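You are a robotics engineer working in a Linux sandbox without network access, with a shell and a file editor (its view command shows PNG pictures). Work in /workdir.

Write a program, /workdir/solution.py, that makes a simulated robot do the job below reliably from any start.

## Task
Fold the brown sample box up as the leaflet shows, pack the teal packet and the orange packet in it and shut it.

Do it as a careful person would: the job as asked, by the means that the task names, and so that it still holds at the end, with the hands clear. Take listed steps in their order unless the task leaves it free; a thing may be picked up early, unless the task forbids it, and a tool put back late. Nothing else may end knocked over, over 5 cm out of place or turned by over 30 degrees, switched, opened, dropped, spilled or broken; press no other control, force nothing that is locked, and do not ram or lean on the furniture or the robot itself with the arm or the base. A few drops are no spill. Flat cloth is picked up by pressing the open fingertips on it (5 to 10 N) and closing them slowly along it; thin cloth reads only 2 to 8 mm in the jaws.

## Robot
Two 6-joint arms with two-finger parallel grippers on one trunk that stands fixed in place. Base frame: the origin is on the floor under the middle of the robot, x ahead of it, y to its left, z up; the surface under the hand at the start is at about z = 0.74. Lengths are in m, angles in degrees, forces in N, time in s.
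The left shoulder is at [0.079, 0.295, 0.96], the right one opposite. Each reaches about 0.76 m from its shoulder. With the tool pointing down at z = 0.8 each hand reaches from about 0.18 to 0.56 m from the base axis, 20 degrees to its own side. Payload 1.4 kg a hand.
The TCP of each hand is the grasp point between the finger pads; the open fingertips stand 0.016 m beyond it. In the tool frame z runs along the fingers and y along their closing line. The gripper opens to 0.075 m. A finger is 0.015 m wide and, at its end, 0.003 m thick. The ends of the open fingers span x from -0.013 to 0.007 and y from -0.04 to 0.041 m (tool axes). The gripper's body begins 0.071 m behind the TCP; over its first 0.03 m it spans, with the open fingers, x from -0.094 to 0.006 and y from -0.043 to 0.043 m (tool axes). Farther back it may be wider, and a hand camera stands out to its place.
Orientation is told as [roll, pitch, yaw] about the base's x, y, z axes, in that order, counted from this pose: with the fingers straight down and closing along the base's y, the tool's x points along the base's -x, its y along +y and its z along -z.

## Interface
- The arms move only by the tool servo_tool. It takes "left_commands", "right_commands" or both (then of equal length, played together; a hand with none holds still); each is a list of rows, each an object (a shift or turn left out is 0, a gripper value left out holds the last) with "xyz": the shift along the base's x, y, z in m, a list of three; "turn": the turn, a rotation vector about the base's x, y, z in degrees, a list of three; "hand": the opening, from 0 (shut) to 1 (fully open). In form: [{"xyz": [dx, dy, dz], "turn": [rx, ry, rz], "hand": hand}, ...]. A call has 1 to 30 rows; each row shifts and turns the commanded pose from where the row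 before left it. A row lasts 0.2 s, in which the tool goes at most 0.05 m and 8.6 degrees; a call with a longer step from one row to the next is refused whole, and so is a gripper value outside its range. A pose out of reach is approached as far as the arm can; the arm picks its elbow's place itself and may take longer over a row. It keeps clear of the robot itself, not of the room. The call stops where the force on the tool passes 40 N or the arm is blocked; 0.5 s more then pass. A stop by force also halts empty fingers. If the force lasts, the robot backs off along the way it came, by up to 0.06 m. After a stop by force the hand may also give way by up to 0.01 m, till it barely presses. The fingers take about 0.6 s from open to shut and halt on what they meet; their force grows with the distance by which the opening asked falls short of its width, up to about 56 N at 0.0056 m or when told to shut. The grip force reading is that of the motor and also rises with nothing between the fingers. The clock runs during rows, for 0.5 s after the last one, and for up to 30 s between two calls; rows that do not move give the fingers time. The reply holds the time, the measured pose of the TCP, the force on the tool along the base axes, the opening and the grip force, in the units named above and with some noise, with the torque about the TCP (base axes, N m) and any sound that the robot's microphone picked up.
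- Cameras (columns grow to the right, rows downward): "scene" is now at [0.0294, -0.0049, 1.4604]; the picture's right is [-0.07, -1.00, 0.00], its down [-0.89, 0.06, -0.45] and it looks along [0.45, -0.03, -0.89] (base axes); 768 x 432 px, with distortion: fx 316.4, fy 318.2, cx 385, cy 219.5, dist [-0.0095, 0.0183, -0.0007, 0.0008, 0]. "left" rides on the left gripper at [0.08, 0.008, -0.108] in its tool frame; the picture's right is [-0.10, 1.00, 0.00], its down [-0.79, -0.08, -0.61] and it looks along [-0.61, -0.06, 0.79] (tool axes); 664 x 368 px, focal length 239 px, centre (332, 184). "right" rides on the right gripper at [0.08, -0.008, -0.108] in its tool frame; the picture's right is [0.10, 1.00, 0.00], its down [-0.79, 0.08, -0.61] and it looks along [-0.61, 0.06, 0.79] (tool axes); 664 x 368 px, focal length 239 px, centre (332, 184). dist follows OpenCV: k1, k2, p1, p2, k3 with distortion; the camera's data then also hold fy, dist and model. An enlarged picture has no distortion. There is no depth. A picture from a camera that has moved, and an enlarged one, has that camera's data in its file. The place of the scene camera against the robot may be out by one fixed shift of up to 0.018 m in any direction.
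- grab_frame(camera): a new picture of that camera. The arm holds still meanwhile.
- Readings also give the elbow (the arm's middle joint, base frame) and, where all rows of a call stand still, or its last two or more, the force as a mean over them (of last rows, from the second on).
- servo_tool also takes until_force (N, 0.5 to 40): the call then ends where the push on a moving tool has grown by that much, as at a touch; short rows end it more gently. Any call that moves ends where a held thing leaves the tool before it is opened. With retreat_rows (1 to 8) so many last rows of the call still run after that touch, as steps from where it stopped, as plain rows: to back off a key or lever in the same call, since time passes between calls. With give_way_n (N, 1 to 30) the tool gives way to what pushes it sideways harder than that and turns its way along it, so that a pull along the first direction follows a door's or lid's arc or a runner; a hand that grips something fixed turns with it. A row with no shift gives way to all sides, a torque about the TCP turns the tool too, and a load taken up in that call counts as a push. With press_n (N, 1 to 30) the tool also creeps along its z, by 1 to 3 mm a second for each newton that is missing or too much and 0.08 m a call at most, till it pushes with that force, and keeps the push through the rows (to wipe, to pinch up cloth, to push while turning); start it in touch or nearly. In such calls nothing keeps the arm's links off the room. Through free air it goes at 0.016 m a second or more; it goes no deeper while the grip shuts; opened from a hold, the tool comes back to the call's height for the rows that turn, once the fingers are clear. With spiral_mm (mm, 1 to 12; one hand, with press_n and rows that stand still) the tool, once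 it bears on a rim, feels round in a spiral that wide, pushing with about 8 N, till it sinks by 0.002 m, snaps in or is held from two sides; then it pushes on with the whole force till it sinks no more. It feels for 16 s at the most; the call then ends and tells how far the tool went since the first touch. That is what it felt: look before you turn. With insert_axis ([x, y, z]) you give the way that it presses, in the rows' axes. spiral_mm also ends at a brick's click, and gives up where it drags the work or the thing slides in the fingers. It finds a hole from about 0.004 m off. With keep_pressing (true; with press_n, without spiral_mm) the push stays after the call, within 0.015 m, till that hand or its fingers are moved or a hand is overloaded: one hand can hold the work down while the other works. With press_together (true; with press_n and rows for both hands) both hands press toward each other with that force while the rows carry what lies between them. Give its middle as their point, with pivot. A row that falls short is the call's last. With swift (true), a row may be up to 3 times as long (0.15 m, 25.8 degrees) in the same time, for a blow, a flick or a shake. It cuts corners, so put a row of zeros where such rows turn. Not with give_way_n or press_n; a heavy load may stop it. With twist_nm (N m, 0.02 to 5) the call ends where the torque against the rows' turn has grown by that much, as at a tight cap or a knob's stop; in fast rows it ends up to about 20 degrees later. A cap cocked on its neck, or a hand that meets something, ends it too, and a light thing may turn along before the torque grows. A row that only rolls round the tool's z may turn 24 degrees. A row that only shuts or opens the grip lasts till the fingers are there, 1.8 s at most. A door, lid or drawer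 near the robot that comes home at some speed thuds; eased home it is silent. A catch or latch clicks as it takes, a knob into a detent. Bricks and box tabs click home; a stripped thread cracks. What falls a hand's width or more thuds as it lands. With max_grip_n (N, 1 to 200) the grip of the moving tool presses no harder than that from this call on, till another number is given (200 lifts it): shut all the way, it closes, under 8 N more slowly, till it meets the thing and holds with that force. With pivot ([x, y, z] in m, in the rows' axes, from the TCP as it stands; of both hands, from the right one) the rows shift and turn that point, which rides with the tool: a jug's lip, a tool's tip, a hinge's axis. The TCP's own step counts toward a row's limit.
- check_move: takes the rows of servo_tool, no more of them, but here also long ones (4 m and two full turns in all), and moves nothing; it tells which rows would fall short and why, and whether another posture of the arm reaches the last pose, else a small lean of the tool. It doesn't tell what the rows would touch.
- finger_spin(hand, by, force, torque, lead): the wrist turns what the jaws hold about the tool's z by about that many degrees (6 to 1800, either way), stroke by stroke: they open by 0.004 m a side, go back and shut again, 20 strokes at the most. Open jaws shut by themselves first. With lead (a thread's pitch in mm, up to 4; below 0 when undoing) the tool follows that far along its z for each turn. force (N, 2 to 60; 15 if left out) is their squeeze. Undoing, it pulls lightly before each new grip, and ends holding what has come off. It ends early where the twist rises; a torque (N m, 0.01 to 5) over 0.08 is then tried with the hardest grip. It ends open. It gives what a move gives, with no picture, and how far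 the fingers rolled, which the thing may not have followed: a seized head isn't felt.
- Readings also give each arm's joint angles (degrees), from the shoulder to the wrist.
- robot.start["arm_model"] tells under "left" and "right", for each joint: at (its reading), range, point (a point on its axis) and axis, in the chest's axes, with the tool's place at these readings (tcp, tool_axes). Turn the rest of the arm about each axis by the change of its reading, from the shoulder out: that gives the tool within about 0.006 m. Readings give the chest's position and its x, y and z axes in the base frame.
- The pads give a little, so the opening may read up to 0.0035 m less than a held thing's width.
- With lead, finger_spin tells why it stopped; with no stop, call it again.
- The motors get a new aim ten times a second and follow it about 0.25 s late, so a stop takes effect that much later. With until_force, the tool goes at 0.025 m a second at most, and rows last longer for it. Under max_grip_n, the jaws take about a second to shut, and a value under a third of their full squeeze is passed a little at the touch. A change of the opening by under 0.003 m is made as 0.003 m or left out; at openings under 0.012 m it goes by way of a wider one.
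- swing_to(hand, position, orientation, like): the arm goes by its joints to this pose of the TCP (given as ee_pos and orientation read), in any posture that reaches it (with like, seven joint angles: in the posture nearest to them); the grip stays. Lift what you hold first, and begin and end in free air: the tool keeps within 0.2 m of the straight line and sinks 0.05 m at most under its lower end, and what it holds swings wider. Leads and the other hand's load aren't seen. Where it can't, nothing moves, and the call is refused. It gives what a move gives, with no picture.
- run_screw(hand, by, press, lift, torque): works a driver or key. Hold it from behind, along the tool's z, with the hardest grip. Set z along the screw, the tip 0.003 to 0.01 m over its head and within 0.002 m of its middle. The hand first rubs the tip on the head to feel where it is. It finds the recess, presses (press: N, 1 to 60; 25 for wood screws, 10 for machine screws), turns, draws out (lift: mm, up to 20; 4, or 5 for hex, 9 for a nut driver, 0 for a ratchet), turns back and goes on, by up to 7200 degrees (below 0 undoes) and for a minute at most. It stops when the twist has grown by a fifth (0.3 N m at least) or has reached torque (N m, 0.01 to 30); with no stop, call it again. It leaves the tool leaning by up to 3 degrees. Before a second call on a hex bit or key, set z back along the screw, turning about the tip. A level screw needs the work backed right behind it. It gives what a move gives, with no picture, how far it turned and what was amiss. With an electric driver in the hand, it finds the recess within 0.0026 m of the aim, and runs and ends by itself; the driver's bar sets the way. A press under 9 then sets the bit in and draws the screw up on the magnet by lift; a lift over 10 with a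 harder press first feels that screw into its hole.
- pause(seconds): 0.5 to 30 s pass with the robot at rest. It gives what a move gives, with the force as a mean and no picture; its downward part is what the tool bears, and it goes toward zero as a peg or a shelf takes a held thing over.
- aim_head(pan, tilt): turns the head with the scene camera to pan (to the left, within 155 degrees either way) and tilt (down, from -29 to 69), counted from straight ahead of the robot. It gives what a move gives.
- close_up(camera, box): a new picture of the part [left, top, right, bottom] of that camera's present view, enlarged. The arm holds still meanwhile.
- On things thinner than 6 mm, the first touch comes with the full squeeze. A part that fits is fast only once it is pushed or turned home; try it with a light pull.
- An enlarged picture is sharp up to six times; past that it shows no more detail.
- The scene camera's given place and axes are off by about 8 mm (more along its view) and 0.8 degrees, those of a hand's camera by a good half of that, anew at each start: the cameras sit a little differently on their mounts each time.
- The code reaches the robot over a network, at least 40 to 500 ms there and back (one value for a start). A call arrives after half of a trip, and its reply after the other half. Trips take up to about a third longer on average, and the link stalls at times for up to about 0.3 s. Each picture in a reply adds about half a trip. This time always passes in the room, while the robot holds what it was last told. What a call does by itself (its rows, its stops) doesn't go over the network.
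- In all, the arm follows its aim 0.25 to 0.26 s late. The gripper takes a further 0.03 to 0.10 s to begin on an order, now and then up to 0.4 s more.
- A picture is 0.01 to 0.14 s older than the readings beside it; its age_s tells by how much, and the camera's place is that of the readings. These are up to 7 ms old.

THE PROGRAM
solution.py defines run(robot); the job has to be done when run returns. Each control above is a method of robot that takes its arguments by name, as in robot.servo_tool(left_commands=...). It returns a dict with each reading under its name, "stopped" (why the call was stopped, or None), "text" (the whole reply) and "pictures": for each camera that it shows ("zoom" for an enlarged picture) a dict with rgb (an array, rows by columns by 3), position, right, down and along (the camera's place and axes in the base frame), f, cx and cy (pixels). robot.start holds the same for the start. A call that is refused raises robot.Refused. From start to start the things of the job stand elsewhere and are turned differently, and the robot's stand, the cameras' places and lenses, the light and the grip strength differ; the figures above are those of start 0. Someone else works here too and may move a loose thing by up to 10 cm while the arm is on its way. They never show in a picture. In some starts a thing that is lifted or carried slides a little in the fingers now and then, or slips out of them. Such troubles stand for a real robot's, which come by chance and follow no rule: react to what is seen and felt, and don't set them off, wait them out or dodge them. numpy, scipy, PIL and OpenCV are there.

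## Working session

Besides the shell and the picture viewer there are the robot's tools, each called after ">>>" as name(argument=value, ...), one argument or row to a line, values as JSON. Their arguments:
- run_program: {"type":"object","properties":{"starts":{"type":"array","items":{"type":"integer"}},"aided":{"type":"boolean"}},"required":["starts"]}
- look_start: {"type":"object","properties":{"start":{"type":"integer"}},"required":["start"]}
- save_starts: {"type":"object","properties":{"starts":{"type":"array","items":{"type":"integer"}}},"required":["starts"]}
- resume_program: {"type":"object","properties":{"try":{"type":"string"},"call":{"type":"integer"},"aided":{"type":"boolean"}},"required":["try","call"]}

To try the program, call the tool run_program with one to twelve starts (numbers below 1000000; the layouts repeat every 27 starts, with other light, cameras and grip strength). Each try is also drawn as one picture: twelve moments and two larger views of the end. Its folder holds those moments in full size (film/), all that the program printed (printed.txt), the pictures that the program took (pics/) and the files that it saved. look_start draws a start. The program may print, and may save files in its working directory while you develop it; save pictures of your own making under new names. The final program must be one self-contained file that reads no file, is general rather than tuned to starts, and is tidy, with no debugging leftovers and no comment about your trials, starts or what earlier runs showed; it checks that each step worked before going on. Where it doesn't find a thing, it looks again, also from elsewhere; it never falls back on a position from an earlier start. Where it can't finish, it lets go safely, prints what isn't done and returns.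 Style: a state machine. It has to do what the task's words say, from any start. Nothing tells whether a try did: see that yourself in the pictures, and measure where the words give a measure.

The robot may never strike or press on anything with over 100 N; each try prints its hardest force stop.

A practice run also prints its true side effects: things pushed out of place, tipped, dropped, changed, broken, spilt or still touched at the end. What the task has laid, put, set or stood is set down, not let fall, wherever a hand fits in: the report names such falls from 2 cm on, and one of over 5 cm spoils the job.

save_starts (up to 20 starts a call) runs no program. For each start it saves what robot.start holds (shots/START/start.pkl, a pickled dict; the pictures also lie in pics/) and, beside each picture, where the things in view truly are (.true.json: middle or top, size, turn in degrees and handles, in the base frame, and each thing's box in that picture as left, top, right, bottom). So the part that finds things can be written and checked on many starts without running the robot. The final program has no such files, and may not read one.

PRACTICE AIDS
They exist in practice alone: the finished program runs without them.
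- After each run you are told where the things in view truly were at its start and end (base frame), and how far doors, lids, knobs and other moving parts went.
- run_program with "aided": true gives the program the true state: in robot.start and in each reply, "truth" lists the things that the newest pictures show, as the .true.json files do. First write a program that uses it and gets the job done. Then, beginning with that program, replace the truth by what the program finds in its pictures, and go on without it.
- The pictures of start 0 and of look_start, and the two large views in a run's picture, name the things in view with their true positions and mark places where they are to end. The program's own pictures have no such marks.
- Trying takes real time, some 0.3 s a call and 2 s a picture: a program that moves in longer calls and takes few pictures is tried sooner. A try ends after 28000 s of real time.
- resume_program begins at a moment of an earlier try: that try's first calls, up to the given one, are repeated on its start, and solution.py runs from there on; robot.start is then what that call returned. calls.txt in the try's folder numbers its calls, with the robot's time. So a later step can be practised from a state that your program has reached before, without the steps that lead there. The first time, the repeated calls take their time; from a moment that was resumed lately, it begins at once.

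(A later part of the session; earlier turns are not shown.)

>>> run_program(
  starts=[116,117,118,119,120,121,122,123,124,125,126,128],
)

```text
start 116: the program ran to its end; ended at 1661 s after 821 calls; force stops 0; side effects: none; picture: runs/098_start116/film.png
truly, at the start (base frame, m): brown sample box middle [0.347, -0.004, 0.741], turned -75.0 degrees; teal packet middle [0.409, 0.184, 0.749], turned 95.0 degrees; brown sample box inside top [0.349, -0.003, 0.743], turned -75.0 degrees; orange packet middle [0.279, 0.216, 0.749], turned -132.0 degrees; brown sample box front wall middle [0.264, -0.026, 0.741], turned to -0.0 degrees (shut 90.0, open 0.0); brown sample box wall top middle [0.238, -0.034, 0.741], turned to -0.0 degrees (shut 90.0, open 0.0); brown sample box inner wall middle [0.212, -0.041, 0.741], turned to 0.0 degrees (shut 90.0, open 0.0); brown sample box right front ear middle [0.288, -0.119, 0.741], turned to -0.0 degrees (shut 90.0, open 0.0); brown sample box left front ear middle [0.238, 0.065, 0.741], turned to -0.0 degrees (shut 90.0, open 0.0); brown sample box right side middle [0.372, -0.096, 0.741], turned to -0.0 degrees (shut 90.0, open 0.0); brown sample box left side middle [0.322, 0.088, 0.741], turned to -0.0 degrees (shut 90.0, open 0.0); spool of white cord middle [0.4, 0.31, 0.763], turned 180.0 degrees; brown sample box back wall middle [0.43, 0.019, 0.741], turned to -0.0 degrees (shut 90.0, open 0.0); brown sample box right back ear middle [0.454, -0.074, 0.741], turned to 0.0 degrees (shut 90.0, open 0.0); brown sample box left back ear middle [0.404, 0.111, 0.741], turned to 0.0 degrees (shut 90.0, open 0.0); brown sample box lid middle [0.508, 0.04, 0.741], turned to -0.0 degrees (shut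 90.0, open 0.0)
truly, at the end (base frame, m): brown sample box middle [0.387, -0.02, 0.741], turned -31.0 degrees; blue shorts middle [0.444, 0.581, 0.773], its own corners (two of the hem, then the upper outer ends) [[0.399, 0.591, 0.741], [0.407, 0.462, 0.741], [0.512, 0.462, 0.746], [0.537, 0.611, 0.742]], the middle of its top edge [0.464, 0.505, 0.741], 18% lying open; spool of white cord middle [0.4, 0.31, 0.763], turned 180.0 degrees
truly, parts that move: brown sample box front wall turns from 90 (shut) to 0 (open) degrees: -0 at the start, -0 to 90.7 on the way, 89.5 at the end; brown sample box wall top turns from 90 (shut) to 0 (open) degrees: -0 at the start, -0 to 98.3 on the way, 79.6 at the end; brown sample box inner wall turns from 90 (shut) to 0 (open) degrees: 0 at the start, 0 to 110.2 on the way, 99.4 at the end; brown sample box right front ear turns from 90 (shut) to 0 (open) degrees: -0 at the start, -39.4 to 150.1 on the way, 89.6 at the end; brown sample box left front ear turns from 90 (shut) to 0 (open) degrees: -0 at the start, -14.3 to 151.6 on the way, 89.6 at the end; brown sample box right side turns from 90 (shut) to 0 (open) degrees: -0 at the start, -0 to 151.1 on the way, 90.4 at the end; brown sample box left side turns from 90 (shut) to 0 (open) degrees: -0 at the start, -0 to 143.2 on the way, 89.5 at the end; brown sample box back wall turns from 90 (shut) to 0 (open) degrees: -0 at the start, -0.7 to 90.5 on the way, 87.4 at the end
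lock_front: the right arm cannot reach that far

start 117: the program ran to its end; ended at 2123 s after 1024 calls; force stops 0; side effects: none; picture: runs/098_start117/film.png
truly, at the start (base frame, m): brown sample box middle [0.372, -0.024, 0.741], turned -61.0 degrees; teal packet middle [0.271, 0.181, 0.749], turned -42.0 degrees; brown sample box inside top [0.373, -0.023, 0.743], turned -61.0 degrees; orange packet middle [0.385, 0.163, 0.749], turned 124.0 degrees; brown sample box front wall middle [0.297, -0.066, 0.741], turned to -0.0 degrees (shut 90.0, open 0.0); brown sample box wall top middle [0.273, -0.08, 0.741], turned to -0.0 degrees (shut 90.0, open 0.0); brown sample box right front ear middle [0.342, -0.15, 0.741], turned to -0.0 degrees (shut 90.0, open 0.0); brown sample box inner wall middle [0.249, -0.093, 0.741], turned to 0.0 degrees (shut 90.0, open 0.0); spool of white cord middle [0.45, 0.26, 0.763], turned 180.0 degrees; brown sample box right side middle [0.419, -0.108, 0.741], turned to -0.0 degrees (shut 90.0, open 0.0); brown sample box left front ear middle [0.249, 0.016, 0.741], turned to -0.0 degrees (shut 90.0, open 0.0); brown sample box left back ear middle [0.399, 0.101, 0.741], turned to 0.0 degrees (shut 90.0, open 0.0); brown sample box left side middle [0.325, 0.059, 0.741], turned to -0.0 degrees (shut 90.0, open 0.0); brown sample box left lid wing middle [0.478, 0.132, 0.741], turned to 0.0 degrees (shut 90.0, open 0.0); brown sample box back wall middle [0.447, 0.018, 0.741], turned to -0.0 degrees (shut 90.0, open 0.0); brown sample box right back ear middle [0.493, -0.066, 0.741], turned to 0.0 degrees (shut 90.0, open 0.0)
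truly, at the end (base frame, m): brown sample box middle [0.38, -0.112, 0.741], turned -150.0 degrees; blue shorts middle [0.494, 0.53, 0.773], its own corners (two of the hem, then the upper outer ends) [[0.448, 0.541, 0.741], [0.457, 0.412, 0.741], [0.562, 0.412, 0.746], [0.587, 0.561, 0.742]], the middle of its top edge [0.514, 0.455, 0.741], 18% lying open; spool of white cord middle [0.45, 0.26, 0.763], turned 180.0 degrees; brown sample box right back ear middle [0.371, -0.184, 0.765], turned to 89.5 degrees (shut 90.0, open 0.0); brown sample box right lid wing middle [0.328, -0.147, 0.773], turned to 102.3 degrees (shut 90.0, open 0.0); brown sample box right side middle [0.319, -0.147, 0.766], turned to 90.9 degrees (shut 90.0, open 0.0); brown sample box back wall middle [0.412, -0.166, 0.766], turned to 87.4 degrees (shut 90.0, open 0.0); brown sample box lid middle [0.384, -0.118, 0.79], turned to 92.0 degrees (shut 90.0, open 0.0)
truly, parts that move: brown sample box front wall turns from 90 (shut) to 0 (open) degrees: -0 at the start, -0 to 90.7 on the way, 89.4 at the end; brown sample box wall top turns from 90 (shut) to 0 (open) degrees: -0 at the start, -0 to 98 on the way, 83.7 at the end; brown sample box right front ear turns from 90 (shut) to 0 (open) degrees: -0 at the start, -32.6 to 152.1 on the way, 89.6 at the end; brown sample box inner wall turns from 90 (shut) to 0 (open) degrees: 0 at the start, 0 to 108.3 on the way, 95.4 at the end; brown sample box right side turns from 90 (shut) to 0 (open) degrees: -0 at the start, -0 to 149.5 on the way, 90.9 at the end; brown sample box left front ear turns from 90 (shut) to 0 (open) degrees: -0 at the start, -14.7 to 147.5 on the way, 89.6 at the end; brown sample box left back ear turns from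 90 (shut) to 0 (open) degrees: 0 at the start, -15 to 150.1 on the way, 89.4 at the end; brown sample box left side turns from 90 (shut) to 0 (open) degrees: -0 at the start, -0 to 143.5 on the way, 89.4 at the end

start 118: the program ran to its end; ended at 1895 s after 939 calls; force stops 0; side effects: none; picture: runs/098_start118/film.png
truly, at the start (base frame, m): brown sample box middle [0.393, -0.089, 0.741], turned -123.0 degrees; teal packet middle [0.322, 0.123, 0.749], turned 130.0 degrees; brown sample box inside top [0.394, -0.089, 0.743], turned -123.0 degrees; orange packet middle [0.487, 0.155, 0.749], turned 6.0 degrees; spool of white cord middle [0.45, 0.26, 0.763], turned 180.0 degrees; brown sample box right front ear middle [0.267, -0.121, 0.741], turned to -0.0 degrees (shut 90.0, open 0.0); brown sample box left front ear middle [0.372, 0.039, 0.741], turned to -0.0 degrees (shut 90.0, open 0.0); brown sample box right side middle [0.341, -0.169, 0.741], turned to -0.0 degrees (shut 90.0, open 0.0); brown sample box front wall middle [0.321, -0.042, 0.741], turned to -0.0 degrees (shut 90.0, open 0.0); brown sample box wall top middle [0.298, -0.027, 0.741], turned to -0.0 degrees (shut 90.0, open 0.0); brown sample box inner wall middle [0.275, -0.012, 0.741], turned to 0.0 degrees (shut 90.0, open 0.0); brown sample box right back ear middle [0.412, -0.215, 0.741], turned to 0.0 degrees (shut 90.0, open 0.0); brown sample box back wall middle [0.465, -0.135, 0.741], turned to -0.0 degrees (shut 90.0, open 0.0); brown sample box left side middle [0.445, -0.008, 0.741], turned to -0.0 degrees (shut 90.0, open 0.0); brown sample box right lid wing middle [0.488, -0.252, 0.741], turned to 0.0 degrees (shut 90.0, open 0.0); brown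 sample box left back ear middle [0.516, -0.055, 0.741], turned to 0.0 degrees (shut 90.0, open 0.0)
truly, at the end (base frame, m): brown sample box middle [0.376, -0.03, 0.741], turned -152.0 degrees; blue shorts middle [0.494, 0.53, 0.773], its own corners (two of the hem, then the upper outer ends) [[0.448, 0.541, 0.741], [0.457, 0.412, 0.741], [0.562, 0.412, 0.746], [0.587, 0.561, 0.742]], the middle of its top edge [0.514, 0.455, 0.741], 18% lying open; spool of white cord middle [0.45, 0.26, 0.763], turned 180.0 degrees
truly, parts that move: brown sample box right front ear turns from 90 (shut) to 0 (open) degrees: -0 at the start, -34.1 to 152.2 on the way, 89.6 at the end; brown sample box left front ear turns from 90 (shut) to 0 (open) degrees: -0 at the start, -11.8 to 156.9 on the way, 89.6 at the end; brown sample box right side turns from 90 (shut) to 0 (open) degrees: -0 at the start, -0 to 149.9 on the way, 90.5 at the end; brown sample box front wall turns from 90 (shut) to 0 (open) degrees: -0 at the start, -0.1 to 90.8 on the way, 89.5 at the end; brown sample box wall top turns from 90 (shut) to 0 (open) degrees: -0 at the start, -0 to 97.3 on the way, 79.5 at the end; brown sample box inner wall turns from 90 (shut) to 0 (open) degrees: 0 at the start, 0 to 108.5 on the way, 99.5 at the end; brown sample box right back ear turns from 90 (shut) to 0 (open) degrees: 0 at the start, -34.6 to 155.5 on the way, 90.5 at the end; brown sample box back wall turns from 90 (shut) to 0 (open) degrees: -0 at the start, -1.6 to 90.6 on the way, 87.4 at the end

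start 119: the program ran to its end; ended at 1912 s after 1034 calls; force stops 0; side effects: none; picture: runs/098_start119/film.png
truly, at the start (base frame, m): brown sample box middle [0.458, -0.091, 0.741], turned -76.0 degrees; teal packet middle [0.525, 0.123, 0.749], turned 29.0 degrees; brown sample box inside top [0.46, -0.091, 0.743], turned -76.0 degrees; orange packet middle [0.68, 0.1, 0.749], turned -12.0 degrees; blue shorts middle [0.594, 0.48, 0.773], its own corners (two of the hem, then the upper outer ends) [[0.548, 0.491, 0.741], [0.557, 0.362, 0.741], [0.662, 0.362, 0.746], [0.687, 0.51, 0.742]], the middle of its top edge [0.614, 0.405, 0.741], 18% lying open; brown sample box right front ear middle [0.396, -0.204, 0.741], turned to -0.0 degrees (shut 90.0, open 0.0); brown sample box right side middle [0.481, -0.184, 0.741], turned to -0.0 degrees (shut 90.0, open 0.0); spool of white cord middle [0.55, 0.21, 0.763], turned 180.0 degrees; brown sample box inner wall middle [0.322, -0.124, 0.741], turned to -0.0 degrees (shut 90.0, open 0.0); brown sample box wall top middle [0.348, -0.118, 0.741], turned to -0.0 degrees (shut 90.0, open 0.0)
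truly, at the end (base frame, m): brown sample box middle [0.388, -0.076, 0.741], turned -149.0 degrees; blue shorts middle [0.594, 0.48, 0.773], its own corners (two of the hem, then the upper outer ends) [[0.548, 0.491, 0.741], [0.557, 0.362, 0.741], [0.662, 0.362, 0.746], [0.687, 0.51, 0.742]], the middle of its top edge [0.614, 0.405, 0.741], 18% lying open; brown sample box right back ear middle [0.381, -0.149, 0.765], turned to 89.6 degrees (shut 90.0, open 0.0); brown sample box right lid wing middle [0.337, -0.113, 0.772], turned to 102.4 degrees (shut 90.0, open 0.0); brown sample box right side middle [0.328, -0.113, 0.766], turned to 91.1 degrees (shut 90.0, open 0.0); brown sample box back wall middle [0.421, -0.13, 0.766], turned to 87.5 degrees (shut 90.0, open 0.0)
truly, parts that move: brown sample box right front ear turns from 90 (shut) to 0 (open) degrees: -0 at the start, -33 to 151.9 on the way, 89.6 at the end; brown sample box right side turns from 90 (shut) to 0 (open) degrees: -0 at the start, -0 to 149.6 on the way, 91.1 at the end; brown sample box inner wall turns from 90 (shut) to 0 (open) degrees: -0 at the start, -0 to 110.1 on the way, 98.5 at the end; brown sample box wall top turns from 90 (shut) to 0 (open) degrees: -0 at the start, -0 to 97.9 on the way, 80.5 at the end; brown sample box left front ear turns from 90 (shut) to 0 (open) degrees: -0 at the start, -17.2 to 156.4 on the way, 89.6 at the end; brown sample box left side turns from 90 (shut) to 0 (open) degrees: -0 at the start, -0 to 144.1 on the way, 89.4 at the end; brown sample box front wall turns from 90 (shut) to 0 (open) degrees: -0 at the start, -0 to 90.7 on the way, 89.5 at the end; brown sample box left back ear turns from 90 (shut) to 0 (open) degrees: 0 at the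 start, -17.6 to 159.3 on the way, 89.8 at the end
pack: a move was cut short (stopped in row 4 (left hand): the held thing left the tool; the commanded pose is now the measured one)

start 120: the program ran to its end; ended at 1905 s after 940 calls; force stops 0; side effects: none; picture: runs/098_start120/film.png
truly, at the start (base frame, m): brown sample box middle [0.467, 0.011, 0.741], turned -119.0 degrees; teal packet middle [0.465, 0.335, 0.749], turned 57.0 degrees; brown sample box inside top [0.469, 0.01, 0.743], turned -119.0 degrees; orange packet middle [0.561, 0.182, 0.749], turned 117.0 degrees; brown sample box right front ear middle [0.345, -0.031, 0.741], turned to -0.0 degrees (shut 90.0, open 0.0); brown sample box right side middle [0.421, -0.073, 0.741], turned to -0.0 degrees (shut 90.0, open 0.0); brown sample box front wall middle [0.392, 0.052, 0.741], turned to -0.0 degrees (shut 90.0, open 0.0); brown sample box wall top middle [0.368, 0.065, 0.741], turned to -0.0 degrees (shut 90.0, open 0.0); brown sample box inner wall middle [0.345, 0.078, 0.741], turned to 0.0 degrees (shut 90.0, open 0.0); brown sample box right back ear middle [0.496, -0.114, 0.741], turned to 0.0 degrees (shut 90.0, open 0.0); brown sample box back wall middle [0.542, -0.031, 0.741], turned to -0.0 degrees (shut 90.0, open 0.0); brown sample box left front ear middle [0.437, 0.137, 0.741], turned to -0.0 degrees (shut 90.0, open 0.0); brown sample box right lid wing middle [0.574, -0.145, 0.741], turned to 0.0 degrees (shut 90.0, open 0.0); brown sample box left side middle [0.514, 0.095, 0.741], turned to -0.0 degrees (shut 90.0, open 0.0); brown sample box lid middle [0.613, -0.07, 0.741], turned to -0.0 degrees (shut 90.0, open 0.0); brown sample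 box left back ear middle [0.588, 0.053, 0.741], turned to 0.0 degrees (shut 90.0, open 0.0)
truly, at the end (base frame, m): brown sample box middle [0.381, -0.003, 0.741], turned -30.0 degrees; spool of white cord middle [0.55, 0.36, 0.763], turned 180.0 degrees; blue shorts middle [0.594, 0.63, 0.773], its own corners (two of the hem, then the upper outer ends) [[0.549, 0.641, 0.741], [0.557, 0.512, 0.741], [0.662, 0.512, 0.746], [0.687, 0.66, 0.742]], the middle of its top edge [0.614, 0.555, 0.741], 18% lying open
truly, parts that move: brown sample box right front ear turns from 90 (shut) to 0 (open) degrees: -0 at the start, -14.2 to 151.3 on the way, 89.6 at the end; brown sample box right side turns from 90 (shut) to 0 (open) degrees: -0 at the start, -0.4 to 143.2 on the way, 89.4 at the end; brown sample box front wall turns from 90 (shut) to 0 (open) degrees: -0 at the start, -0 to 90.7 on the way, 89.4 at the end; brown sample box wall top turns from 90 (shut) to 0 (open) degrees: -0 at the start, -0.1 to 98 on the way, 83.4 at the end; brown sample box inner wall turns from 90 (shut) to 0 (open) degrees: 0 at the start, 0 to 110.6 on the way, 95.8 at the end; brown sample box right back ear turns from 90 (shut) to 0 (open) degrees: 0 at the start, -14.5 to 150.5 on the way, 89.4 at the end; brown sample box back wall turns from 90 (shut) to 0 (open) degrees: -0 at the start, -0.7 to 90.5 on the way, 87.4 at the end; brown sample box left front ear turns from 90 (shut) to 0 (open) degrees: -0 at the start, -33.6 to 158 on the way, 89.6 at the end

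start 121: the program ran to its end; ended at 1911 s after 977 calls; force stops 1, the hardest at 42 N; side effects: none; picture: runs/098_start121/film.png
truly, at the start (base frame, m): brown sample box middle [0.469, -0.024, 0.741], turned -106.0 degrees; teal packet middle [0.388, 0.238, 0.749], turned 107.0 degrees; brown sample box inside top [0.471, -0.025, 0.743], turned -106.0 degrees; orange packet middle [0.502, 0.136, 0.749], turned 89.0 degrees; brown sample box right front ear middle [0.359, -0.093, 0.741], turned to -0.0 degrees (shut 90.0, open 0.0); brown sample box left front ear middle [0.411, 0.091, 0.741], turned to -0.0 degrees (shut 90.0, open 0.0); brown sample box wall top middle [0.36, 0.006, 0.741], turned to -0.0 degrees (shut 90.0, open 0.0); brown sample box inner wall middle [0.334, 0.013, 0.741], turned to 0.0 degrees (shut 90.0, open 0.0); brown sample box right side middle [0.443, -0.117, 0.741], turned to -0.0 degrees (shut 90.0, open 0.0); brown sample box front wall middle [0.386, -0.001, 0.741], turned to -0.0 degrees (shut 90.0, open 0.0); spool of white cord middle [0.45, 0.31, 0.763], turned 180.0 degrees; brown sample box left side middle [0.495, 0.068, 0.741], turned to -0.0 degrees (shut 90.0, open 0.0); brown sample box right back ear middle [0.525, -0.139, 0.741], turned to 0.0 degrees (shut 90.0, open 0.0); brown sample box back wall middle [0.552, -0.048, 0.741], turned to -0.0 degrees (shut 90.0, open 0.0); brown sample box left back ear middle [0.577, 0.045, 0.741], turned to 0.0 degrees (shut 90.0, open 0.0); brown sample box right lid wing middle [0.609, -0.151, 0.741], turned to 0.0 degrees (shut 90.0, open 0.0)
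truly, at the end (base frame, m): brown sample box middle [0.378, -0.06, 0.741], turned -151.0 degrees; blue shorts middle [0.494, 0.58, 0.773], its own corners (two of the hem, then the upper outer ends) [[0.449, 0.591, 0.741], [0.457, 0.462, 0.741], [0.562, 0.462, 0.746], [0.587, 0.611, 0.742]], the middle of its top edge [0.514, 0.505, 0.741], 18% lying open; spool of white cord middle [0.45, 0.31, 0.763], turned 180.0 degrees; brown sample box right back ear middle [0.368, -0.132, 0.765], turned to 89.5 degrees (shut 90.0, open 0.0)
truly, parts that move: brown sample box right front ear turns from 90 (shut) to 0 (open) degrees: -0 at the start, -38.1 to 152.1 on the way, 89.6 at the end; brown sample box left front ear turns from 90 (shut) to 0 (open) degrees: -0 at the start, -11.8 to 156.9 on the way, 89.6 at the end; brown sample box wall top turns from 90 (shut) to 0 (open) degrees: -0 at the start, -0 to 98.7 on the way, 80.6 at the end; brown sample box inner wall turns from 90 (shut) to 0 (open) degrees: 0 at the start, 0 to 109.3 on the way, 98.4 at the end; brown sample box right side turns from 90 (shut) to 0 (open) degrees: -0 at the start, -0 to 150.8 on the way, 90.7 at the end; brown sample box front wall turns from 90 (shut) to 0 (open) degrees: -0 at the start, -0 to 90.8 on the way, 89.5 at the end; brown sample box left side turns from 90 (shut) to 0 (open) degrees: -0 at the start, -0 to 142.1 on the way, 89.3 at the end; brown sample box right back ear turns from 90 (shut) to 0 (open) degrees: 0 at the start, -38.7 to 154.6 on the way, 89.5 at the end
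lock_front: a move was cut short (stopped in row 5 (right hand): the force on the tool passed its limit at 42 N (the readings are from after the stop); the commanded pose is now the measured one)

start 122: the program ran to its end; ended at 2177 s after 985 calls; force stops 0; side effects: none; picture: runs/098_start122/film.png
truly, at the start (base frame, m): brown sample box middle [0.502, -0.093, 0.741], turned -117.0 degrees; teal packet middle [0.331, 0.104, 0.749], turned -108.0 degrees; brown sample box inside top [0.503, -0.094, 0.743], turned -117.0 degrees; orange packet middle [0.585, 0.099, 0.749], turned 171.0 degrees; blue shorts middle [0.544, 0.48, 0.773], its own corners (two of the hem, then the upper outer ends) [[0.498, 0.491, 0.741], [0.507, 0.362, 0.741], [0.612, 0.362, 0.746], [0.637, 0.511, 0.742]], the middle of its top edge [0.564, 0.405, 0.741], 18% lying open; spool of white cord middle [0.5, 0.21, 0.763], turned 180.0 degrees; brown sample box right side middle [0.458, -0.178, 0.741], turned to -0.0 degrees (shut 90.0, open 0.0); brown sample box right back ear middle [0.534, -0.217, 0.741], turned to 0.0 degrees (shut 90.0, open 0.0); brown sample box right front ear middle [0.38, -0.138, 0.741], turned to -0.0 degrees (shut 90.0, open 0.0)
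truly, at the end (base frame, m): brown sample box middle [0.391, -0.082, 0.741], turned -150.0 degrees; blue shorts middle [0.544, 0.48, 0.773], its own corners (two of the hem, then the upper outer ends) [[0.498, 0.491, 0.741], [0.507, 0.362, 0.741], [0.612, 0.362, 0.746], [0.637, 0.511, 0.742]], the middle of its top edge [0.564, 0.405, 0.741], 18% lying open; brown sample box right back ear middle [0.382, -0.155, 0.765], turned to 89.5 degrees (shut 90.0, open 0.0); spool of white cord middle [0.5, 0.21, 0.763], turned 180.0 degrees; brown sample box right lid wing middle [0.339, -0.117, 0.773], turned to 102.9 degrees (shut 90.0, open 0.0); brown sample box right side middle [0.33, -0.118, 0.766], turned to 91.1 degrees (shut 90.0, open 0.0); brown sample box back wall middle [0.422, -0.137, 0.766], turned to 87.4 degrees (shut 90.0, open 0.0)
truly, parts that move: brown sample box right side turns from 90 (shut) to 0 (open) degrees: -0 at the start, -0 to 150.7 on the way, 91.1 at the end; brown sample box right back ear turns from 90 (shut) to 0 (open) degrees: 0 at the start, -38.2 to 153.9 on the way, 89.5 at the end; brown sample box right front ear turns from 90 (shut) to 0 (open) degrees: -0 at the start, -37.6 to 151 on the way, 89.6 at the end; brown sample box front wall turns from 90 (shut) to 0 (open) degrees: -0 at the start, -0.1 to 90.8 on the way, 89.5 at the end; brown sample box wall top turns from 90 (shut) to 0 (open) degrees: -0 at the start, -0 to 97.4 on the way, 79.6 at the end; brown sample box left front ear turns from 90 (shut) to 0 (open) degrees: -0 at the start, -13.4 to 154.1 on the way, 89.6 at the end; brown sample box inner wall turns from 90 (shut) to 0 (open) degrees: 0 at the start, 0 to 104.7 on the way, 99.4 at the end; brown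 sample box left side turns from 90 (shut) to 0 (open) degrees: -0 at the start, -0 to 142.8 on the way, 89.2 at the end

start 123: the program ran to its end; ended at 1805 s after 960 calls; force stops 0; side effects: none; picture: runs/098_start123/film.png
truly, at the start (base frame, m): brown sample box middle [0.48, -0.11, 0.741], turned -68.0 degrees; teal packet middle [0.402, 0.049, 0.749], turned 95.0 degrees; brown sample box inside top [0.481, -0.11, 0.743], turned -68.0 degrees; orange packet middle [0.305, 0.154, 0.749], turned -67.0 degrees; spool of white cord middle [0.45, 0.21, 0.763], turned 180.0 degrees; brown sample box left front ear middle [0.362, -0.055, 0.741], turned to -0.0 degrees (shut 90.0, open 0.0); brown sample box left side middle [0.443, -0.022, 0.741], turned to -0.0 degrees (shut 90.0, open 0.0); brown sample box left back ear middle [0.522, 0.01, 0.741], turned to 0.0 degrees (shut 90.0, open 0.0); brown sample box front wall middle [0.4, -0.143, 0.741], turned to -0.0 degrees (shut 90.0, open 0.0); brown sample box wall top middle [0.375, -0.154, 0.741], turned to -0.0 degrees (shut 90.0, open 0.0); brown sample box inner wall middle [0.35, -0.164, 0.741], turned to 0.0 degrees (shut 90.0, open 0.0); brown sample box left lid wing middle [0.604, 0.032, 0.741], turned to 0.0 degrees (shut 90.0, open 0.0); brown sample box right front ear middle [0.435, -0.232, 0.741], turned to -0.0 degrees (shut 90.0, open 0.0); brown sample box back wall middle [0.559, -0.078, 0.741], turned to -0.0 degrees (shut 90.0, open 0.0); brown sample box lid middle [0.633, -0.047, 0.741], turned to -0.0 degrees (shut 90.0, open 0.0); brown sample box right side middle [0.516, -0.199, 0.741], turned to -0.0 degrees (shut 90.0, open 0.0)
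truly, at the end (base frame, m): brown sample box middle [0.399, -0.146, 0.741], turned -165.0 degrees; brown sample box inside top [0.4, -0.148, 0.743], turned -165.0 degrees; blue shorts middle [0.494, 0.48, 0.773], its own corners (two of the hem, then the upper outer ends) [[0.448, 0.491, 0.741], [0.457, 0.362, 0.741], [0.562, 0.362, 0.746], [0.587, 0.511, 0.742]], the middle of its top edge [0.514, 0.405, 0.741], 18% lying open; brown sample box right back ear middle [0.371, -0.214, 0.765], turned to 89.5 degrees (shut 90.0, open 0.0); brown sample box back wall middle [0.415, -0.207, 0.766], turned to 87.4 degrees (shut 90.0, open 0.0); brown sample box right lid wing middle [0.338, -0.167, 0.772], turned to 99.7 degrees (shut 90.0, open 0.0); brown sample box right side middle [0.33, -0.164, 0.766], turned to 91.0 degrees (shut 90.0, open 0.0); spool of white cord middle [0.45, 0.21, 0.763], turned 180.0 degrees; brown sample box lid middle [0.401, -0.153, 0.79], turned to 92.3 degrees (shut 90.0, open 0.0); brown sample box right front ear middle [0.344, -0.101, 0.765], turned to 89.6 degrees (shut 90.0, open 0.0)
truly, parts that move: brown sample box left front ear turns from 90 (shut) to 0 (open) degrees: -0 at the start, -17.3 to 154.2 on the way, 89.6 at the end; brown sample box left side turns from 90 (shut) to 0 (open) degrees: -0 at the start, -0 to 144.1 on the way, 89.2 at the end; brown sample box left back ear turns from 90 (shut) to 0 (open) degrees: 0 at the start, -17.7 to 156.6 on the way, 89.4 at the end; brown sample box front wall turns from 90 (shut) to 0 (open) degrees: -0 at the start, -0.1 to 90.7 on the way, 89.4 at the end; brown sample box wall top turns from 90 (shut) to 0 (open) degrees: -0 at the start, -0 to 98.4 on the way, 84.9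 at the end; brown sample box inner wall turns from 90 (shut) to 0 (open) degrees: 0 at the start, 0 to 108.5 on the way, 94.3 at the end; brown sample box left lid wing turns from 90 (shut) to 0 (open) degrees: 0 at the start, 0 to 172 on the way, 102.7 at the end; brown sample box right front ear turns from 90 (shut) to 0 (open) degrees: -0 at the start, -40.5 to 151 on the way, 89.6 at the end

start 124: the program ran to its end; ended at 1968 s after 904 calls; force stops 0; side effects: none; picture: runs/098_start124/film.png
truly, at the start (base frame, m): brown sample box middle [0.403, -0.087, 0.741], turned -98.0 degrees; teal packet middle [0.388, 0.104, 0.749], turned 88.0 degrees; brown sample box inside top [0.405, -0.088, 0.743], turned -98.0 degrees; orange packet middle [0.506, 0.095, 0.749], turned -90.0 degrees; brown sample box right side middle [0.391, -0.182, 0.741], turned to -0.0 degrees (shut 90.0, open 0.0); brown sample box right front ear middle [0.304, -0.171, 0.741], turned to -0.0 degrees (shut 90.0, open 0.0); brown sample box front wall middle [0.318, -0.076, 0.741], turned to -0.0 degrees (shut 90.0, open 0.0); brown sample box wall top middle [0.291, -0.073, 0.741], turned to -0.0 degrees (shut 90.0, open 0.0); brown sample box right back ear middle [0.475, -0.193, 0.741], turned to 0.0 degrees (shut 90.0, open 0.0); brown sample box inner wall middle [0.264, -0.069, 0.741], turned to -0.0 degrees (shut 90.0, open 0.0); brown sample box back wall middle [0.488, -0.099, 0.741], turned to -0.0 degrees (shut 90.0, open 0.0); brown sample box left side middle [0.416, 0.007, 0.741], turned to -0.0 degrees (shut 90.0, open 0.0); blue shorts middle [0.544, 0.48, 0.773], its own corners (two of the hem, then the upper outer ends) [[0.498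, 0.491, 0.741], [0.507, 0.362, 0.741], [0.612, 0.362, 0.746], [0.637, 0.511, 0.742]], the middle of its top edge [0.564, 0.405, 0.741], 18% lying open; brown sample box left front ear middle [0.329, 0.019, 0.741], turned to -0.0 degrees (shut 90.0, open 0.0); brown sample box right lid wing middle [0.56, -0.193, 0.741], turned to 0.0 degrees (shut 90.0, open 0.0); brown sample box left back ear middle [0.5, -0.004, 0.741], turned to 0.0 degrees (shut 90.0, open 0.0)
truly, at the end (base frame, m): brown sample box middle [0.382, -0.159, 0.741], turned -165.0 degrees; blue shorts middle [0.544, 0.48, 0.773], its own corners (two of the hem, then the upper outer ends) [[0.498, 0.491, 0.741], [0.507, 0.362, 0.741], [0.612, 0.362, 0.746], [0.637, 0.511, 0.742]], the middle of its top edge [0.564, 0.405, 0.741], 18% lying open; brown sample box back wall middle [0.398, -0.22, 0.766], turned to 87.4 degrees (shut 90.0, open 0.0); brown sample box right lid wing middle [0.321, -0.18, 0.773], turned to 97.9 degrees (shut 90.0, open 0.0); brown sample box right side middle [0.314, -0.177, 0.766], turned to 91.5 degrees (shut 90.0, open 0.0); brown sample box lid middle [0.384, -0.166, 0.79], turned to 91.9 degrees (shut 90.0, open 0.0); spool of white cord middle [0.5, 0.21, 0.763], turned 180.0 degrees
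truly, parts that move: brown sample box right side turns from 90 (shut) to 0 (open) degrees: -0 at the start, -0 to 150.1 on the way, 91.5 at the end; brown sample box right front ear turns from 90 (shut) to 0 (open) degrees: -0 at the start, -35.3 to 152.2 on the way, 89.6 at the end; brown sample box front wall turns from 90 (shut) to 0 (open) degrees: -0 at the start, -0 to 90.7 on the way, 89.5 at the end; brown sample box wall top turns from 90 (shut) to 0 (open) degrees: -0 at the start, -0 to 97.6 on the way, 80.7 at the end; brown sample box right back ear turns from 90 (shut) to 0 (open) degrees: 0 at the start, -35.8 to 153.3 on the way, 89.8 at the end; brown sample box inner wall turns from 90 (shut) to 0 (open) degrees: -0 at the start, -0 to 107.2 on the way, 98.3 at the end; brown sample box back wall turns from 90 (shut) to 0 (open) degrees: -0 at the start, -1.7 to 90.5 on the way, 87.4 at the end; brown sample box left side turns from 90 (shut) to 0 (open) degrees: -0 at the start, -0 to 144.2 on the way, 89.1 at the end

start 125: the program ran to its end; ended at 1831 s after 969 calls; force stops 0; side effects: none; picture: runs/098_start125/film.png
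truly, at the start (base frame, m): brown sample box middle [0.465, -0.056, 0.741], turned -117.0 degrees; teal packet middle [0.336, 0.148, 0.749], turned -23.0 degrees; brown sample box inside top [0.466, -0.056, 0.743], turned -117.0 degrees; orange packet middle [0.534, 0.141, 0.749], turned 103.0 degrees; spool of white cord middle [0.45, 0.21, 0.763], turned 180.0 degrees; brown sample box left front ear middle [0.429, 0.069, 0.741], turned to -0.0 degrees (shut 90.0, open 0.0); brown sample box inner wall middle [0.339, 0.007, 0.741], turned to 0.0 degrees (shut 90.0, open 0.0); brown sample box wall top middle [0.364, -0.005, 0.741], turned to -0.0 degrees (shut 90.0, open 0.0); brown sample box front wall middle [0.388, -0.017, 0.741], turned to -0.0 degrees (shut 90.0, open 0.0); brown sample box left side middle [0.508, 0.03, 0.741], turned to -0.0 degrees (shut 90.0, open 0.0); brown sample box right front ear middle [0.344, -0.102, 0.741], turned to -0.0 degrees (shut 90.0, open 0.0); brown sample box left back ear middle [0.584, -0.008, 0.741], turned to 0.0 degrees (shut 90.0, open 0.0); brown sample box right side middle [0.422, -0.141, 0.741], turned to -0.0 degrees (shut 90.0, open 0.0); brown sample box back wall middle [0.541, -0.094, 0.741], turned to -0.0 degrees (shut 90.0, open 0.0); blue shorts middle [0.494, 0.48, 0.773], its own corners (two of the hem, then the upper outer ends) [[0.448, 0.491, 0.741], [0.457, 0.362, 0.741], [0.562, 0.362, 0.746], [0.587, 0.511, 0.742]], the middle of its top edge [0.514, 0.405, 0.741], 18% lying open; brown sample box left lid wing middle [0.654, -0.056, 0.741], turned to 0.0 degrees (shut 90.0, open 0.0)
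truly, at the end (base frame, m): brown sample box middle [0.378, -0.094, 0.741], turned -32.0 degrees; blue shorts middle [0.494, 0.48, 0.773], its own corners (two of the hem, then the upper outer ends) [[0.448, 0.491, 0.741], [0.457, 0.362, 0.741], [0.562, 0.362, 0.746], [0.587, 0.511, 0.742]], the middle of its top edge [0.514, 0.405, 0.741], 18% lying open; spool of white cord middle [0.45, 0.21, 0.763], turned 180.0 degrees; brown sample box wall top middle [0.347, -0.143, 0.79], turned to 81.4 degrees (shut 90.0, open 0.0); brown sample box front wall middle [0.345, -0.146, 0.766], turned to 89.5 degrees (shut 90.0, open 0.0); brown sample box inner wall middle [0.349, -0.14, 0.767], turned to 97.7 degrees (shut 90.0, open 0.0); brown sample box lid flap middle [0.351, -0.136, 0.771], turned to 87.5 degrees (shut 90.0, open 0.0); brown sample box left front ear middle [0.311, -0.121, 0.766], turned to 89.6 degrees (shut 90.0, open 0.0)
truly, parts that move: brown sample box left front ear turns from 90 (shut) to 0 (open) degrees: -0 at the start, -14.2 to 155.9 on the way, 89.6 at the end; brown sample box inner wall turns from 90 (shut) to 0 (open) degrees: 0 at the start, 0 to 111.5 on the way, 97.7 at the end; brown sample box wall top turns from 90 (shut) to 0 (open) degrees: -0 at the start, -0 to 97.4 on the way, 81.4 at the end; brown sample box front wall turns from 90 (shut) to 0 (open) degrees: -0 at the start, -0 to 90.7 on the way, 89.5 at the end; brown sample box left side turns from 90 (shut) to 0 (open) degrees: -0 at the start, -0 to 143.2 on the way, 89.2 at the end; brown sample box right front ear turns from 90 (shut) to 0 (open) degrees: -0 at the start, -38.2 to 150.7 on the way, 89.6 at the end; brown sample box left back ear turns from 90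 (shut) to 0 (open) degrees: 0 at the start, -14.5 to 157.6 on the way, 91.1 at the end; brown sample box right side turns from 90 (shut) to 0 (open) degrees: -0 at the start, -0 to 150.8 on the way, 90.9 at the end

start 126: the program ran to its end; ended at 1797 s after 935 calls; force stops 0; side effects: none; picture: runs/098_start126/film.png
truly, at the start (base frame, m): brown sample box middle [0.468, -0.132, 0.741], turned -109.0 degrees; teal packet middle [0.429, 0.073, 0.749], turned 155.0 degrees; brown sample box inside top [0.469, -0.132, 0.743], turned -109.0 degrees; orange packet middle [0.534, 0.067, 0.749], turned -131.0 degrees; brown sample box right front ear middle [0.354, -0.193, 0.741], turned to -0.0 degrees (shut 90.0, open 0.0); brown sample box right side middle [0.437, -0.222, 0.741], turned to -0.0 degrees (shut 90.0, open 0.0); brown sample box front wall middle [0.387, -0.104, 0.741], turned to -0.0 degrees (shut 90.0, open 0.0); brown sample box wall top middle [0.361, -0.095, 0.741], turned to -0.0 degrees (shut 90.0, open 0.0); brown sample box inner wall middle [0.335, -0.086, 0.741], turned to -0.0 degrees (shut 90.0, open 0.0); brown sample box right back ear middle [0.517, -0.25, 0.741], turned to 0.0 degrees (shut 90.0, open 0.0); brown sample box left front ear middle [0.416, -0.013, 0.741], turned to -0.0 degrees (shut 90.0, open 0.0); brown sample box back wall middle [0.549, -0.16, 0.741], turned to -0.0 degrees (shut 90.0, open 0.0); brown sample box left side middle [0.499, -0.041, 0.741], turned to -0.0 degrees (shut 90.0, open 0.0); brown sample box right lid wing middle [0.6, -0.267, 0.741], turned to 0.0 degrees (shut 90.0, open 0.0); brown sample box left back ear middle [0.58, -0.069, 0.741], turned to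 0.0 degrees (shut 90.0, open 0.0); brown sample box lid middle [0.625, -0.186, 0.741], turned to -0.0 degrees (shut 90.0, open 0.0)
truly, at the end (base frame, m): brown sample box middle [0.38, -0.121, 0.741], turned -164.0 degrees; brown sample box right back ear middle [0.353, -0.189, 0.766], turned to 90.2 degrees (shut 90.0, open 0.0); blue shorts middle [0.594, 0.48, 0.773], its own corners (two of the hem, then the upper outer ends) [[0.548, 0.491, 0.741], [0.557, 0.362, 0.741], [0.662, 0.362, 0.746], [0.687, 0.51, 0.742]], the middle of its top edge [0.614, 0.405, 0.741], 18% lying open; brown sample box back wall middle [0.398, -0.181, 0.766], turned to 87.4 degrees (shut 90.0, open 0.0); brown sample box right lid wing middle [0.32, -0.142, 0.773], turned to 99.1 degrees (shut 90.0, open 0.0); brown sample box right side middle [0.312, -0.14, 0.766], turned to 89.8 degrees (shut 90.0, open 0.0); brown sample box lid middle [0.382, -0.127, 0.79], turned to 91.8 degrees (shut 90.0, open 0.0)
truly, parts that move: brown sample box right front ear turns from 90 (shut) to 0 (open) degrees: -0 at the start, -27.8 to 150.7 on the way, 89.6 at the end; brown sample box right side turns from 90 (shut) to 0 (open) degrees: -0 at the start, -0 to 148 on the way, 89.8 at the end; brown sample box front wall turns from 90 (shut) to 0 (open) degrees: -0 at the start, -0 to 90.7 on the way, 89.5 at the end; brown sample box wall top turns from 90 (shut) to 0 (open) degrees: -0 at the start, -0 to 97.8 on the way, 80.3 at the end; brown sample box inner wall turns from 90 (shut) to 0 (open) degrees: -0 at the start, -0 to 106.7 on the way, 98.7 at the end; brown sample box right back ear turns from 90 (shut) to 0 (open) degrees: 0 at the start, -27.8 to 153.5 on the way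, 90.2 at the end; brown sample box left front ear turns from 90 (shut) to 0 (open) degrees: -0 at the start, -17.7 to 156.6 on the way, 89.6 at the end; brown sample box back wall turns from 90 (shut) to 0 (open) degrees: -0 at the start, -0.8 to 90.6 on the way, 87.4 at the end

start 128: the program ran to its end; ended at 1830 s after 966 calls; force stops 0; side effects: none; picture: runs/098_start128/film.png
truly, at the start (base frame, m): brown sample box middle [0.476, -0.149, 0.741], turned -100.0 degrees; teal packet middle [0.585, 0.105, 0.749], turned 104.0 degrees; brown sample box inside top [0.478, -0.15, 0.743], turned -100.0 degrees; orange packet middle [0.398, 0.093, 0.749], turned -174.0 degrees; blue shorts middle [0.594, 0.48, 0.773], its own corners (two of the hem, then the upper outer ends) [[0.548, 0.491, 0.741], [0.557, 0.362, 0.741], [0.662, 0.362, 0.746], [0.687, 0.51, 0.742]], the middle of its top edge [0.614, 0.405, 0.741], 18% lying open; brown sample box right front ear middle [0.374, -0.229, 0.741], turned to -0.0 degrees (shut 90.0, open 0.0); spool of white cord middle [0.55, 0.21, 0.763], turned 180.0 degrees; brown sample box right side middle [0.46, -0.244, 0.741], turned to -0.0 degrees (shut 90.0, open 0.0)
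truly, at the end (base frame, m): brown sample box middle [0.39, -0.154, 0.741], turned -165.0 degrees; brown sample box right back ear middle [0.362, -0.221, 0.765], turned to 91.1 degrees (shut 90.0, open 0.0); brown sample box back wall middle [0.406, -0.215, 0.766], turned to 87.5 degrees (shut 90.0, open 0.0); brown sample box right lid wing middle [0.329, -0.175, 0.773], turned to 98.1 degrees (shut 90.0, open 0.0); brown sample box right side middle [0.322, -0.172, 0.766], turned to 90.6 degrees (shut 90.0, open 0.0); blue shorts middle [0.594, 0.48, 0.773], its own corners (two of the hem, then the upper outer ends) [[0.548, 0.491, 0.741], [0.557, 0.362, 0.741], [0.662, 0.362, 0.746], [0.687, 0.51, 0.742]], the middle of its top edge [0.614, 0.405, 0.741], 18% lying open; brown sample box lid middle [0.392, -0.161, 0.79], turned to 91.9 degrees (shut 90.0, open 0.0); brown sample box right front ear middle [0.335, -0.108, 0.765], turned to 89.6 degrees (shut 90.0, open 0.0); brown sample box left lid wing middle [0.452, -0.142, 0.773], turned to 103.2 degrees (shut 90.0, open 0.0)
truly, parts that move: brown sample box right front ear turns from 90 (shut) to 0 (open) degrees: -0 at the start, -30.4 to 151.1 on the way, 89.6 at the end; brown sample box right side turns from 90 (shut) to 0 (open) degrees: -0 at the start, -0 to 149.1 on the way, 90.6 at the end; brown sample box right back ear turns from 90 (shut) to 0 (open) degrees: 0 at the start, -31 to 154.8 on the way, 91.1 at the end; brown sample box inner wall turns from 90 (shut) to 0 (open) degrees: -0 at the start, -0 to 109.7 on the way, 96.4 at the end; brown sample box wall top turns from 90 (shut) to 0 (open) degrees: -0 at the start, -0 to 98.1 on the way, 82.7 at the end; brown sample box front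 wall turns from 90 (shut) to 0 (open) degrees: -0 at the start, -0.1 to 90.7 on the way, 89.5 at the end; brown sample box left front ear turns from 90 (shut) to 0 (open) degrees: -0 at the start, -16.5 to 157.7 on the way, 89.6 at the end; brown sample box left side turns from 90 (shut) to 0 (open) degrees: -0 at the start, -0 to 143.8 on the way, 89.4 at the end
```

```bash
cd /workdir && ls runs | tail -20 && cmp solution.py solution_v8.py && wc solution.py && ls runs/098_start116 runs/098_start116/film && ls runs/098_start116/pics | tail -20
```

```text
097_start112
097_start113
097_start114
097_start115
097_start127
097_start131
097_start132
097_start134
098_start116
098_start117
098_start118
098_start119
098_start120
098_start121
098_start122
098_start123
098_start124
098_start125
098_start126
098_start128
  2647  14845 127428 solution.py
runs/098_start116:
calls.txt
film
film.png
pics
printed.txt
solution.py

runs/098_start116/film:
00_0s.png
01_36s.png
02_96s.png
03_132s.png
04_210s.png
05_344s.png
06_595s.png
07_826s.png
08_1008s.png
09_1180s.png
10_1456s.png
11_1661s.png
857_right.json
857_right.png
860_zoom.json
860_zoom.png
861_left.json
861_left.png
862_right.json
862_right.png
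868_zoom.json
868_zoom.png
869_left.json
869_left.png
870_right.json
870_right.png
875_zoom.json
875_zoom.png
876_left.json
876_left.png
877_right.json
877_right.png
```

View /workdir/runs/098_start116/film.png

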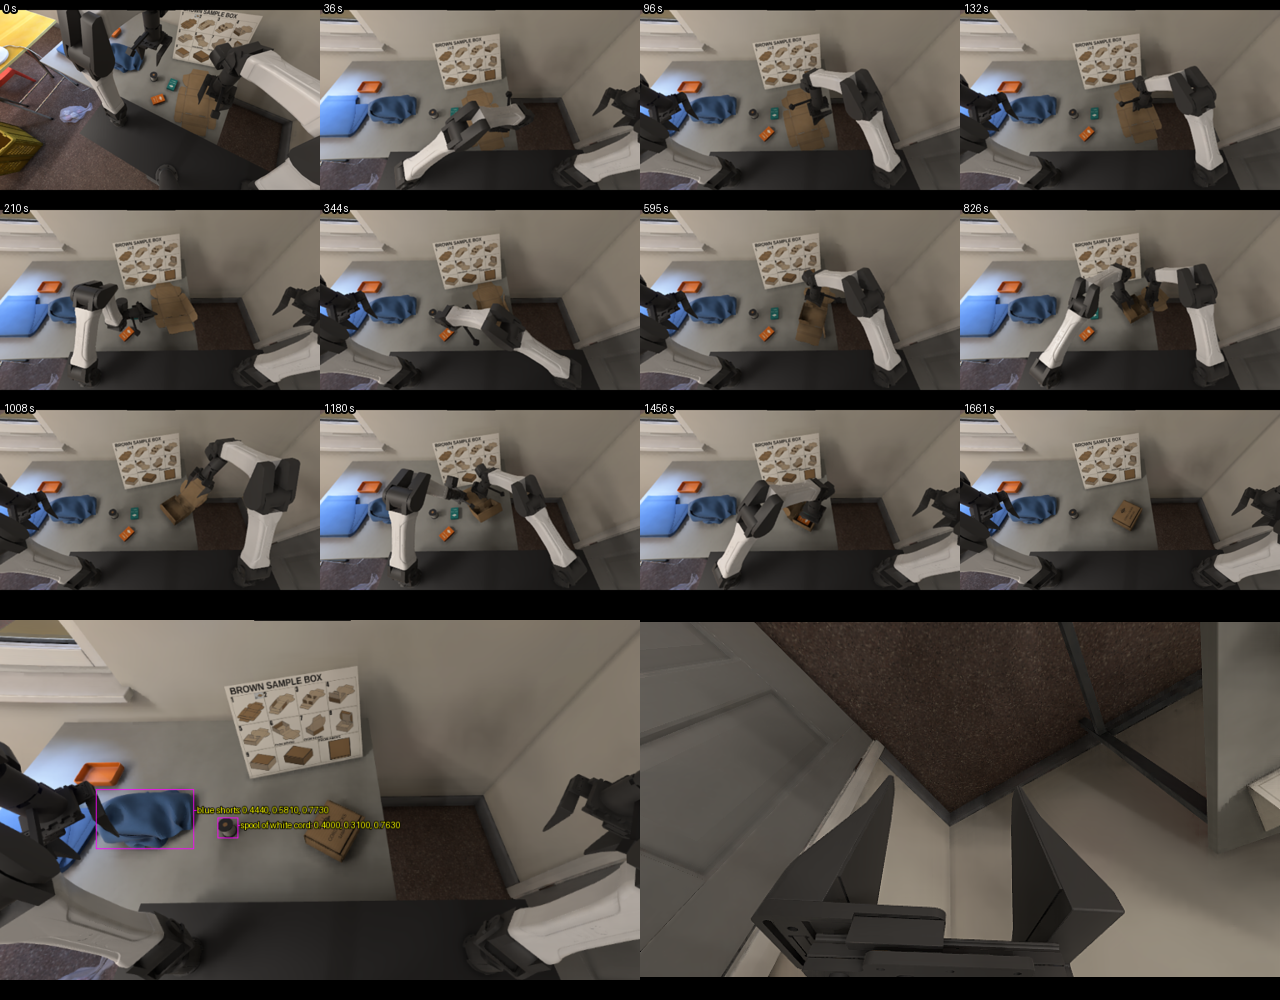

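```bash
cd /workdir && cat runs/098_start116/printed.txt | head -50; tail -30 runs/098_start116/calls.txt | cut -c1-160; ls runs/098_start116/pics | grep -c png; ls runs/098_start116/pics | grep png | tail -90 | tr '\n' ' '
```

```text
lock_front: the right arm cannot reach that far
792 1608.5 s servo_tool
793 1609.5 s servo_tool
794 1610.4 s servo_tool
795 1611.3 s servo_tool
796 1612.1 s servo_tool
797 1614.4 s servo_tool
798 1614.5 s close_up
799 1614.8 s grab_frame
800 1615.1 s grab_frame
801 1621.8 s servo_tool
802 1626.3 s servo_tool
803 1626.4 s close_up
804 1626.7 s grab_frame
805 1626.9 s grab_frame
806 1628.2 s servo_tool
807 1629.0 s servo_tool
808 1629.9 s servo_tool
809 1633.2 s servo_tool
810 1634.6 s servo_tool
811 1634.8 s close_up
812 1635.0 s grab_frame
813 1635.3 s grab_frame
814 1640.9 s servo_tool
815 1644.7 s servo_tool
816 1648.3 s pause
817 1648.5 s close_up
818 1648.8 s grab_frame
819 1649.0 s grab_frame
820 1657.2 s servo_tool
821 1660.8 s servo_tool
239
549_right.png 555_zoom.png 556_left.png 557_right.png 579_zoom.png 580_left.png 581_right.png 587_zoom.png 588_left.png 589_right.png 618_zoom.png 619_left.png 620_right.png 622_zoom.png 623_left.png 624_right.png 635_zoom.png 636_left.png 637_right.png 640_zoom.png 641_left.png 642_right.png 649_zoom.png 650_left.png 651_right.png 655_zoom.png 656_left.png 657_right.png 668_zoom.png 669_left.png 670_right.png 673_zoom.png 674_left.png 675_right.png 692_zoom.png 693_left.png 694_right.png 698_zoom.png 701_zoom.png 710_zoom.png 713_zoom.png 716_left.png 720_left.png 733_zoom.png 734_left.png 735_right.png 749_zoom.png 750_left.png 751_right.png 754_zoom.png 757_zoom.png 760_left.png 763_left.png 772_zoom.png 773_left.png 774_right.png 784_zoom.png 785_left.png 786_right.png 790_zoom.png 794_zoom.png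 795_left.png 796_right.png 813_zoom.png 814_left.png 815_right.png 817_zoom.png 818_left.png 819_right.png 826_zoom.png 827_left.png 828_right.png 835_zoom.png 836_left.png 837_right.png 846_zoom.png 847_left.png 848_right.png 855_zoom.png 856_left.png 857_right.png 860_zoom.png 861_left.png 862_right.png 868_zoom.png 869_left.png 870_right.png 875_zoom.png 876_left.png 877_right.png 
```

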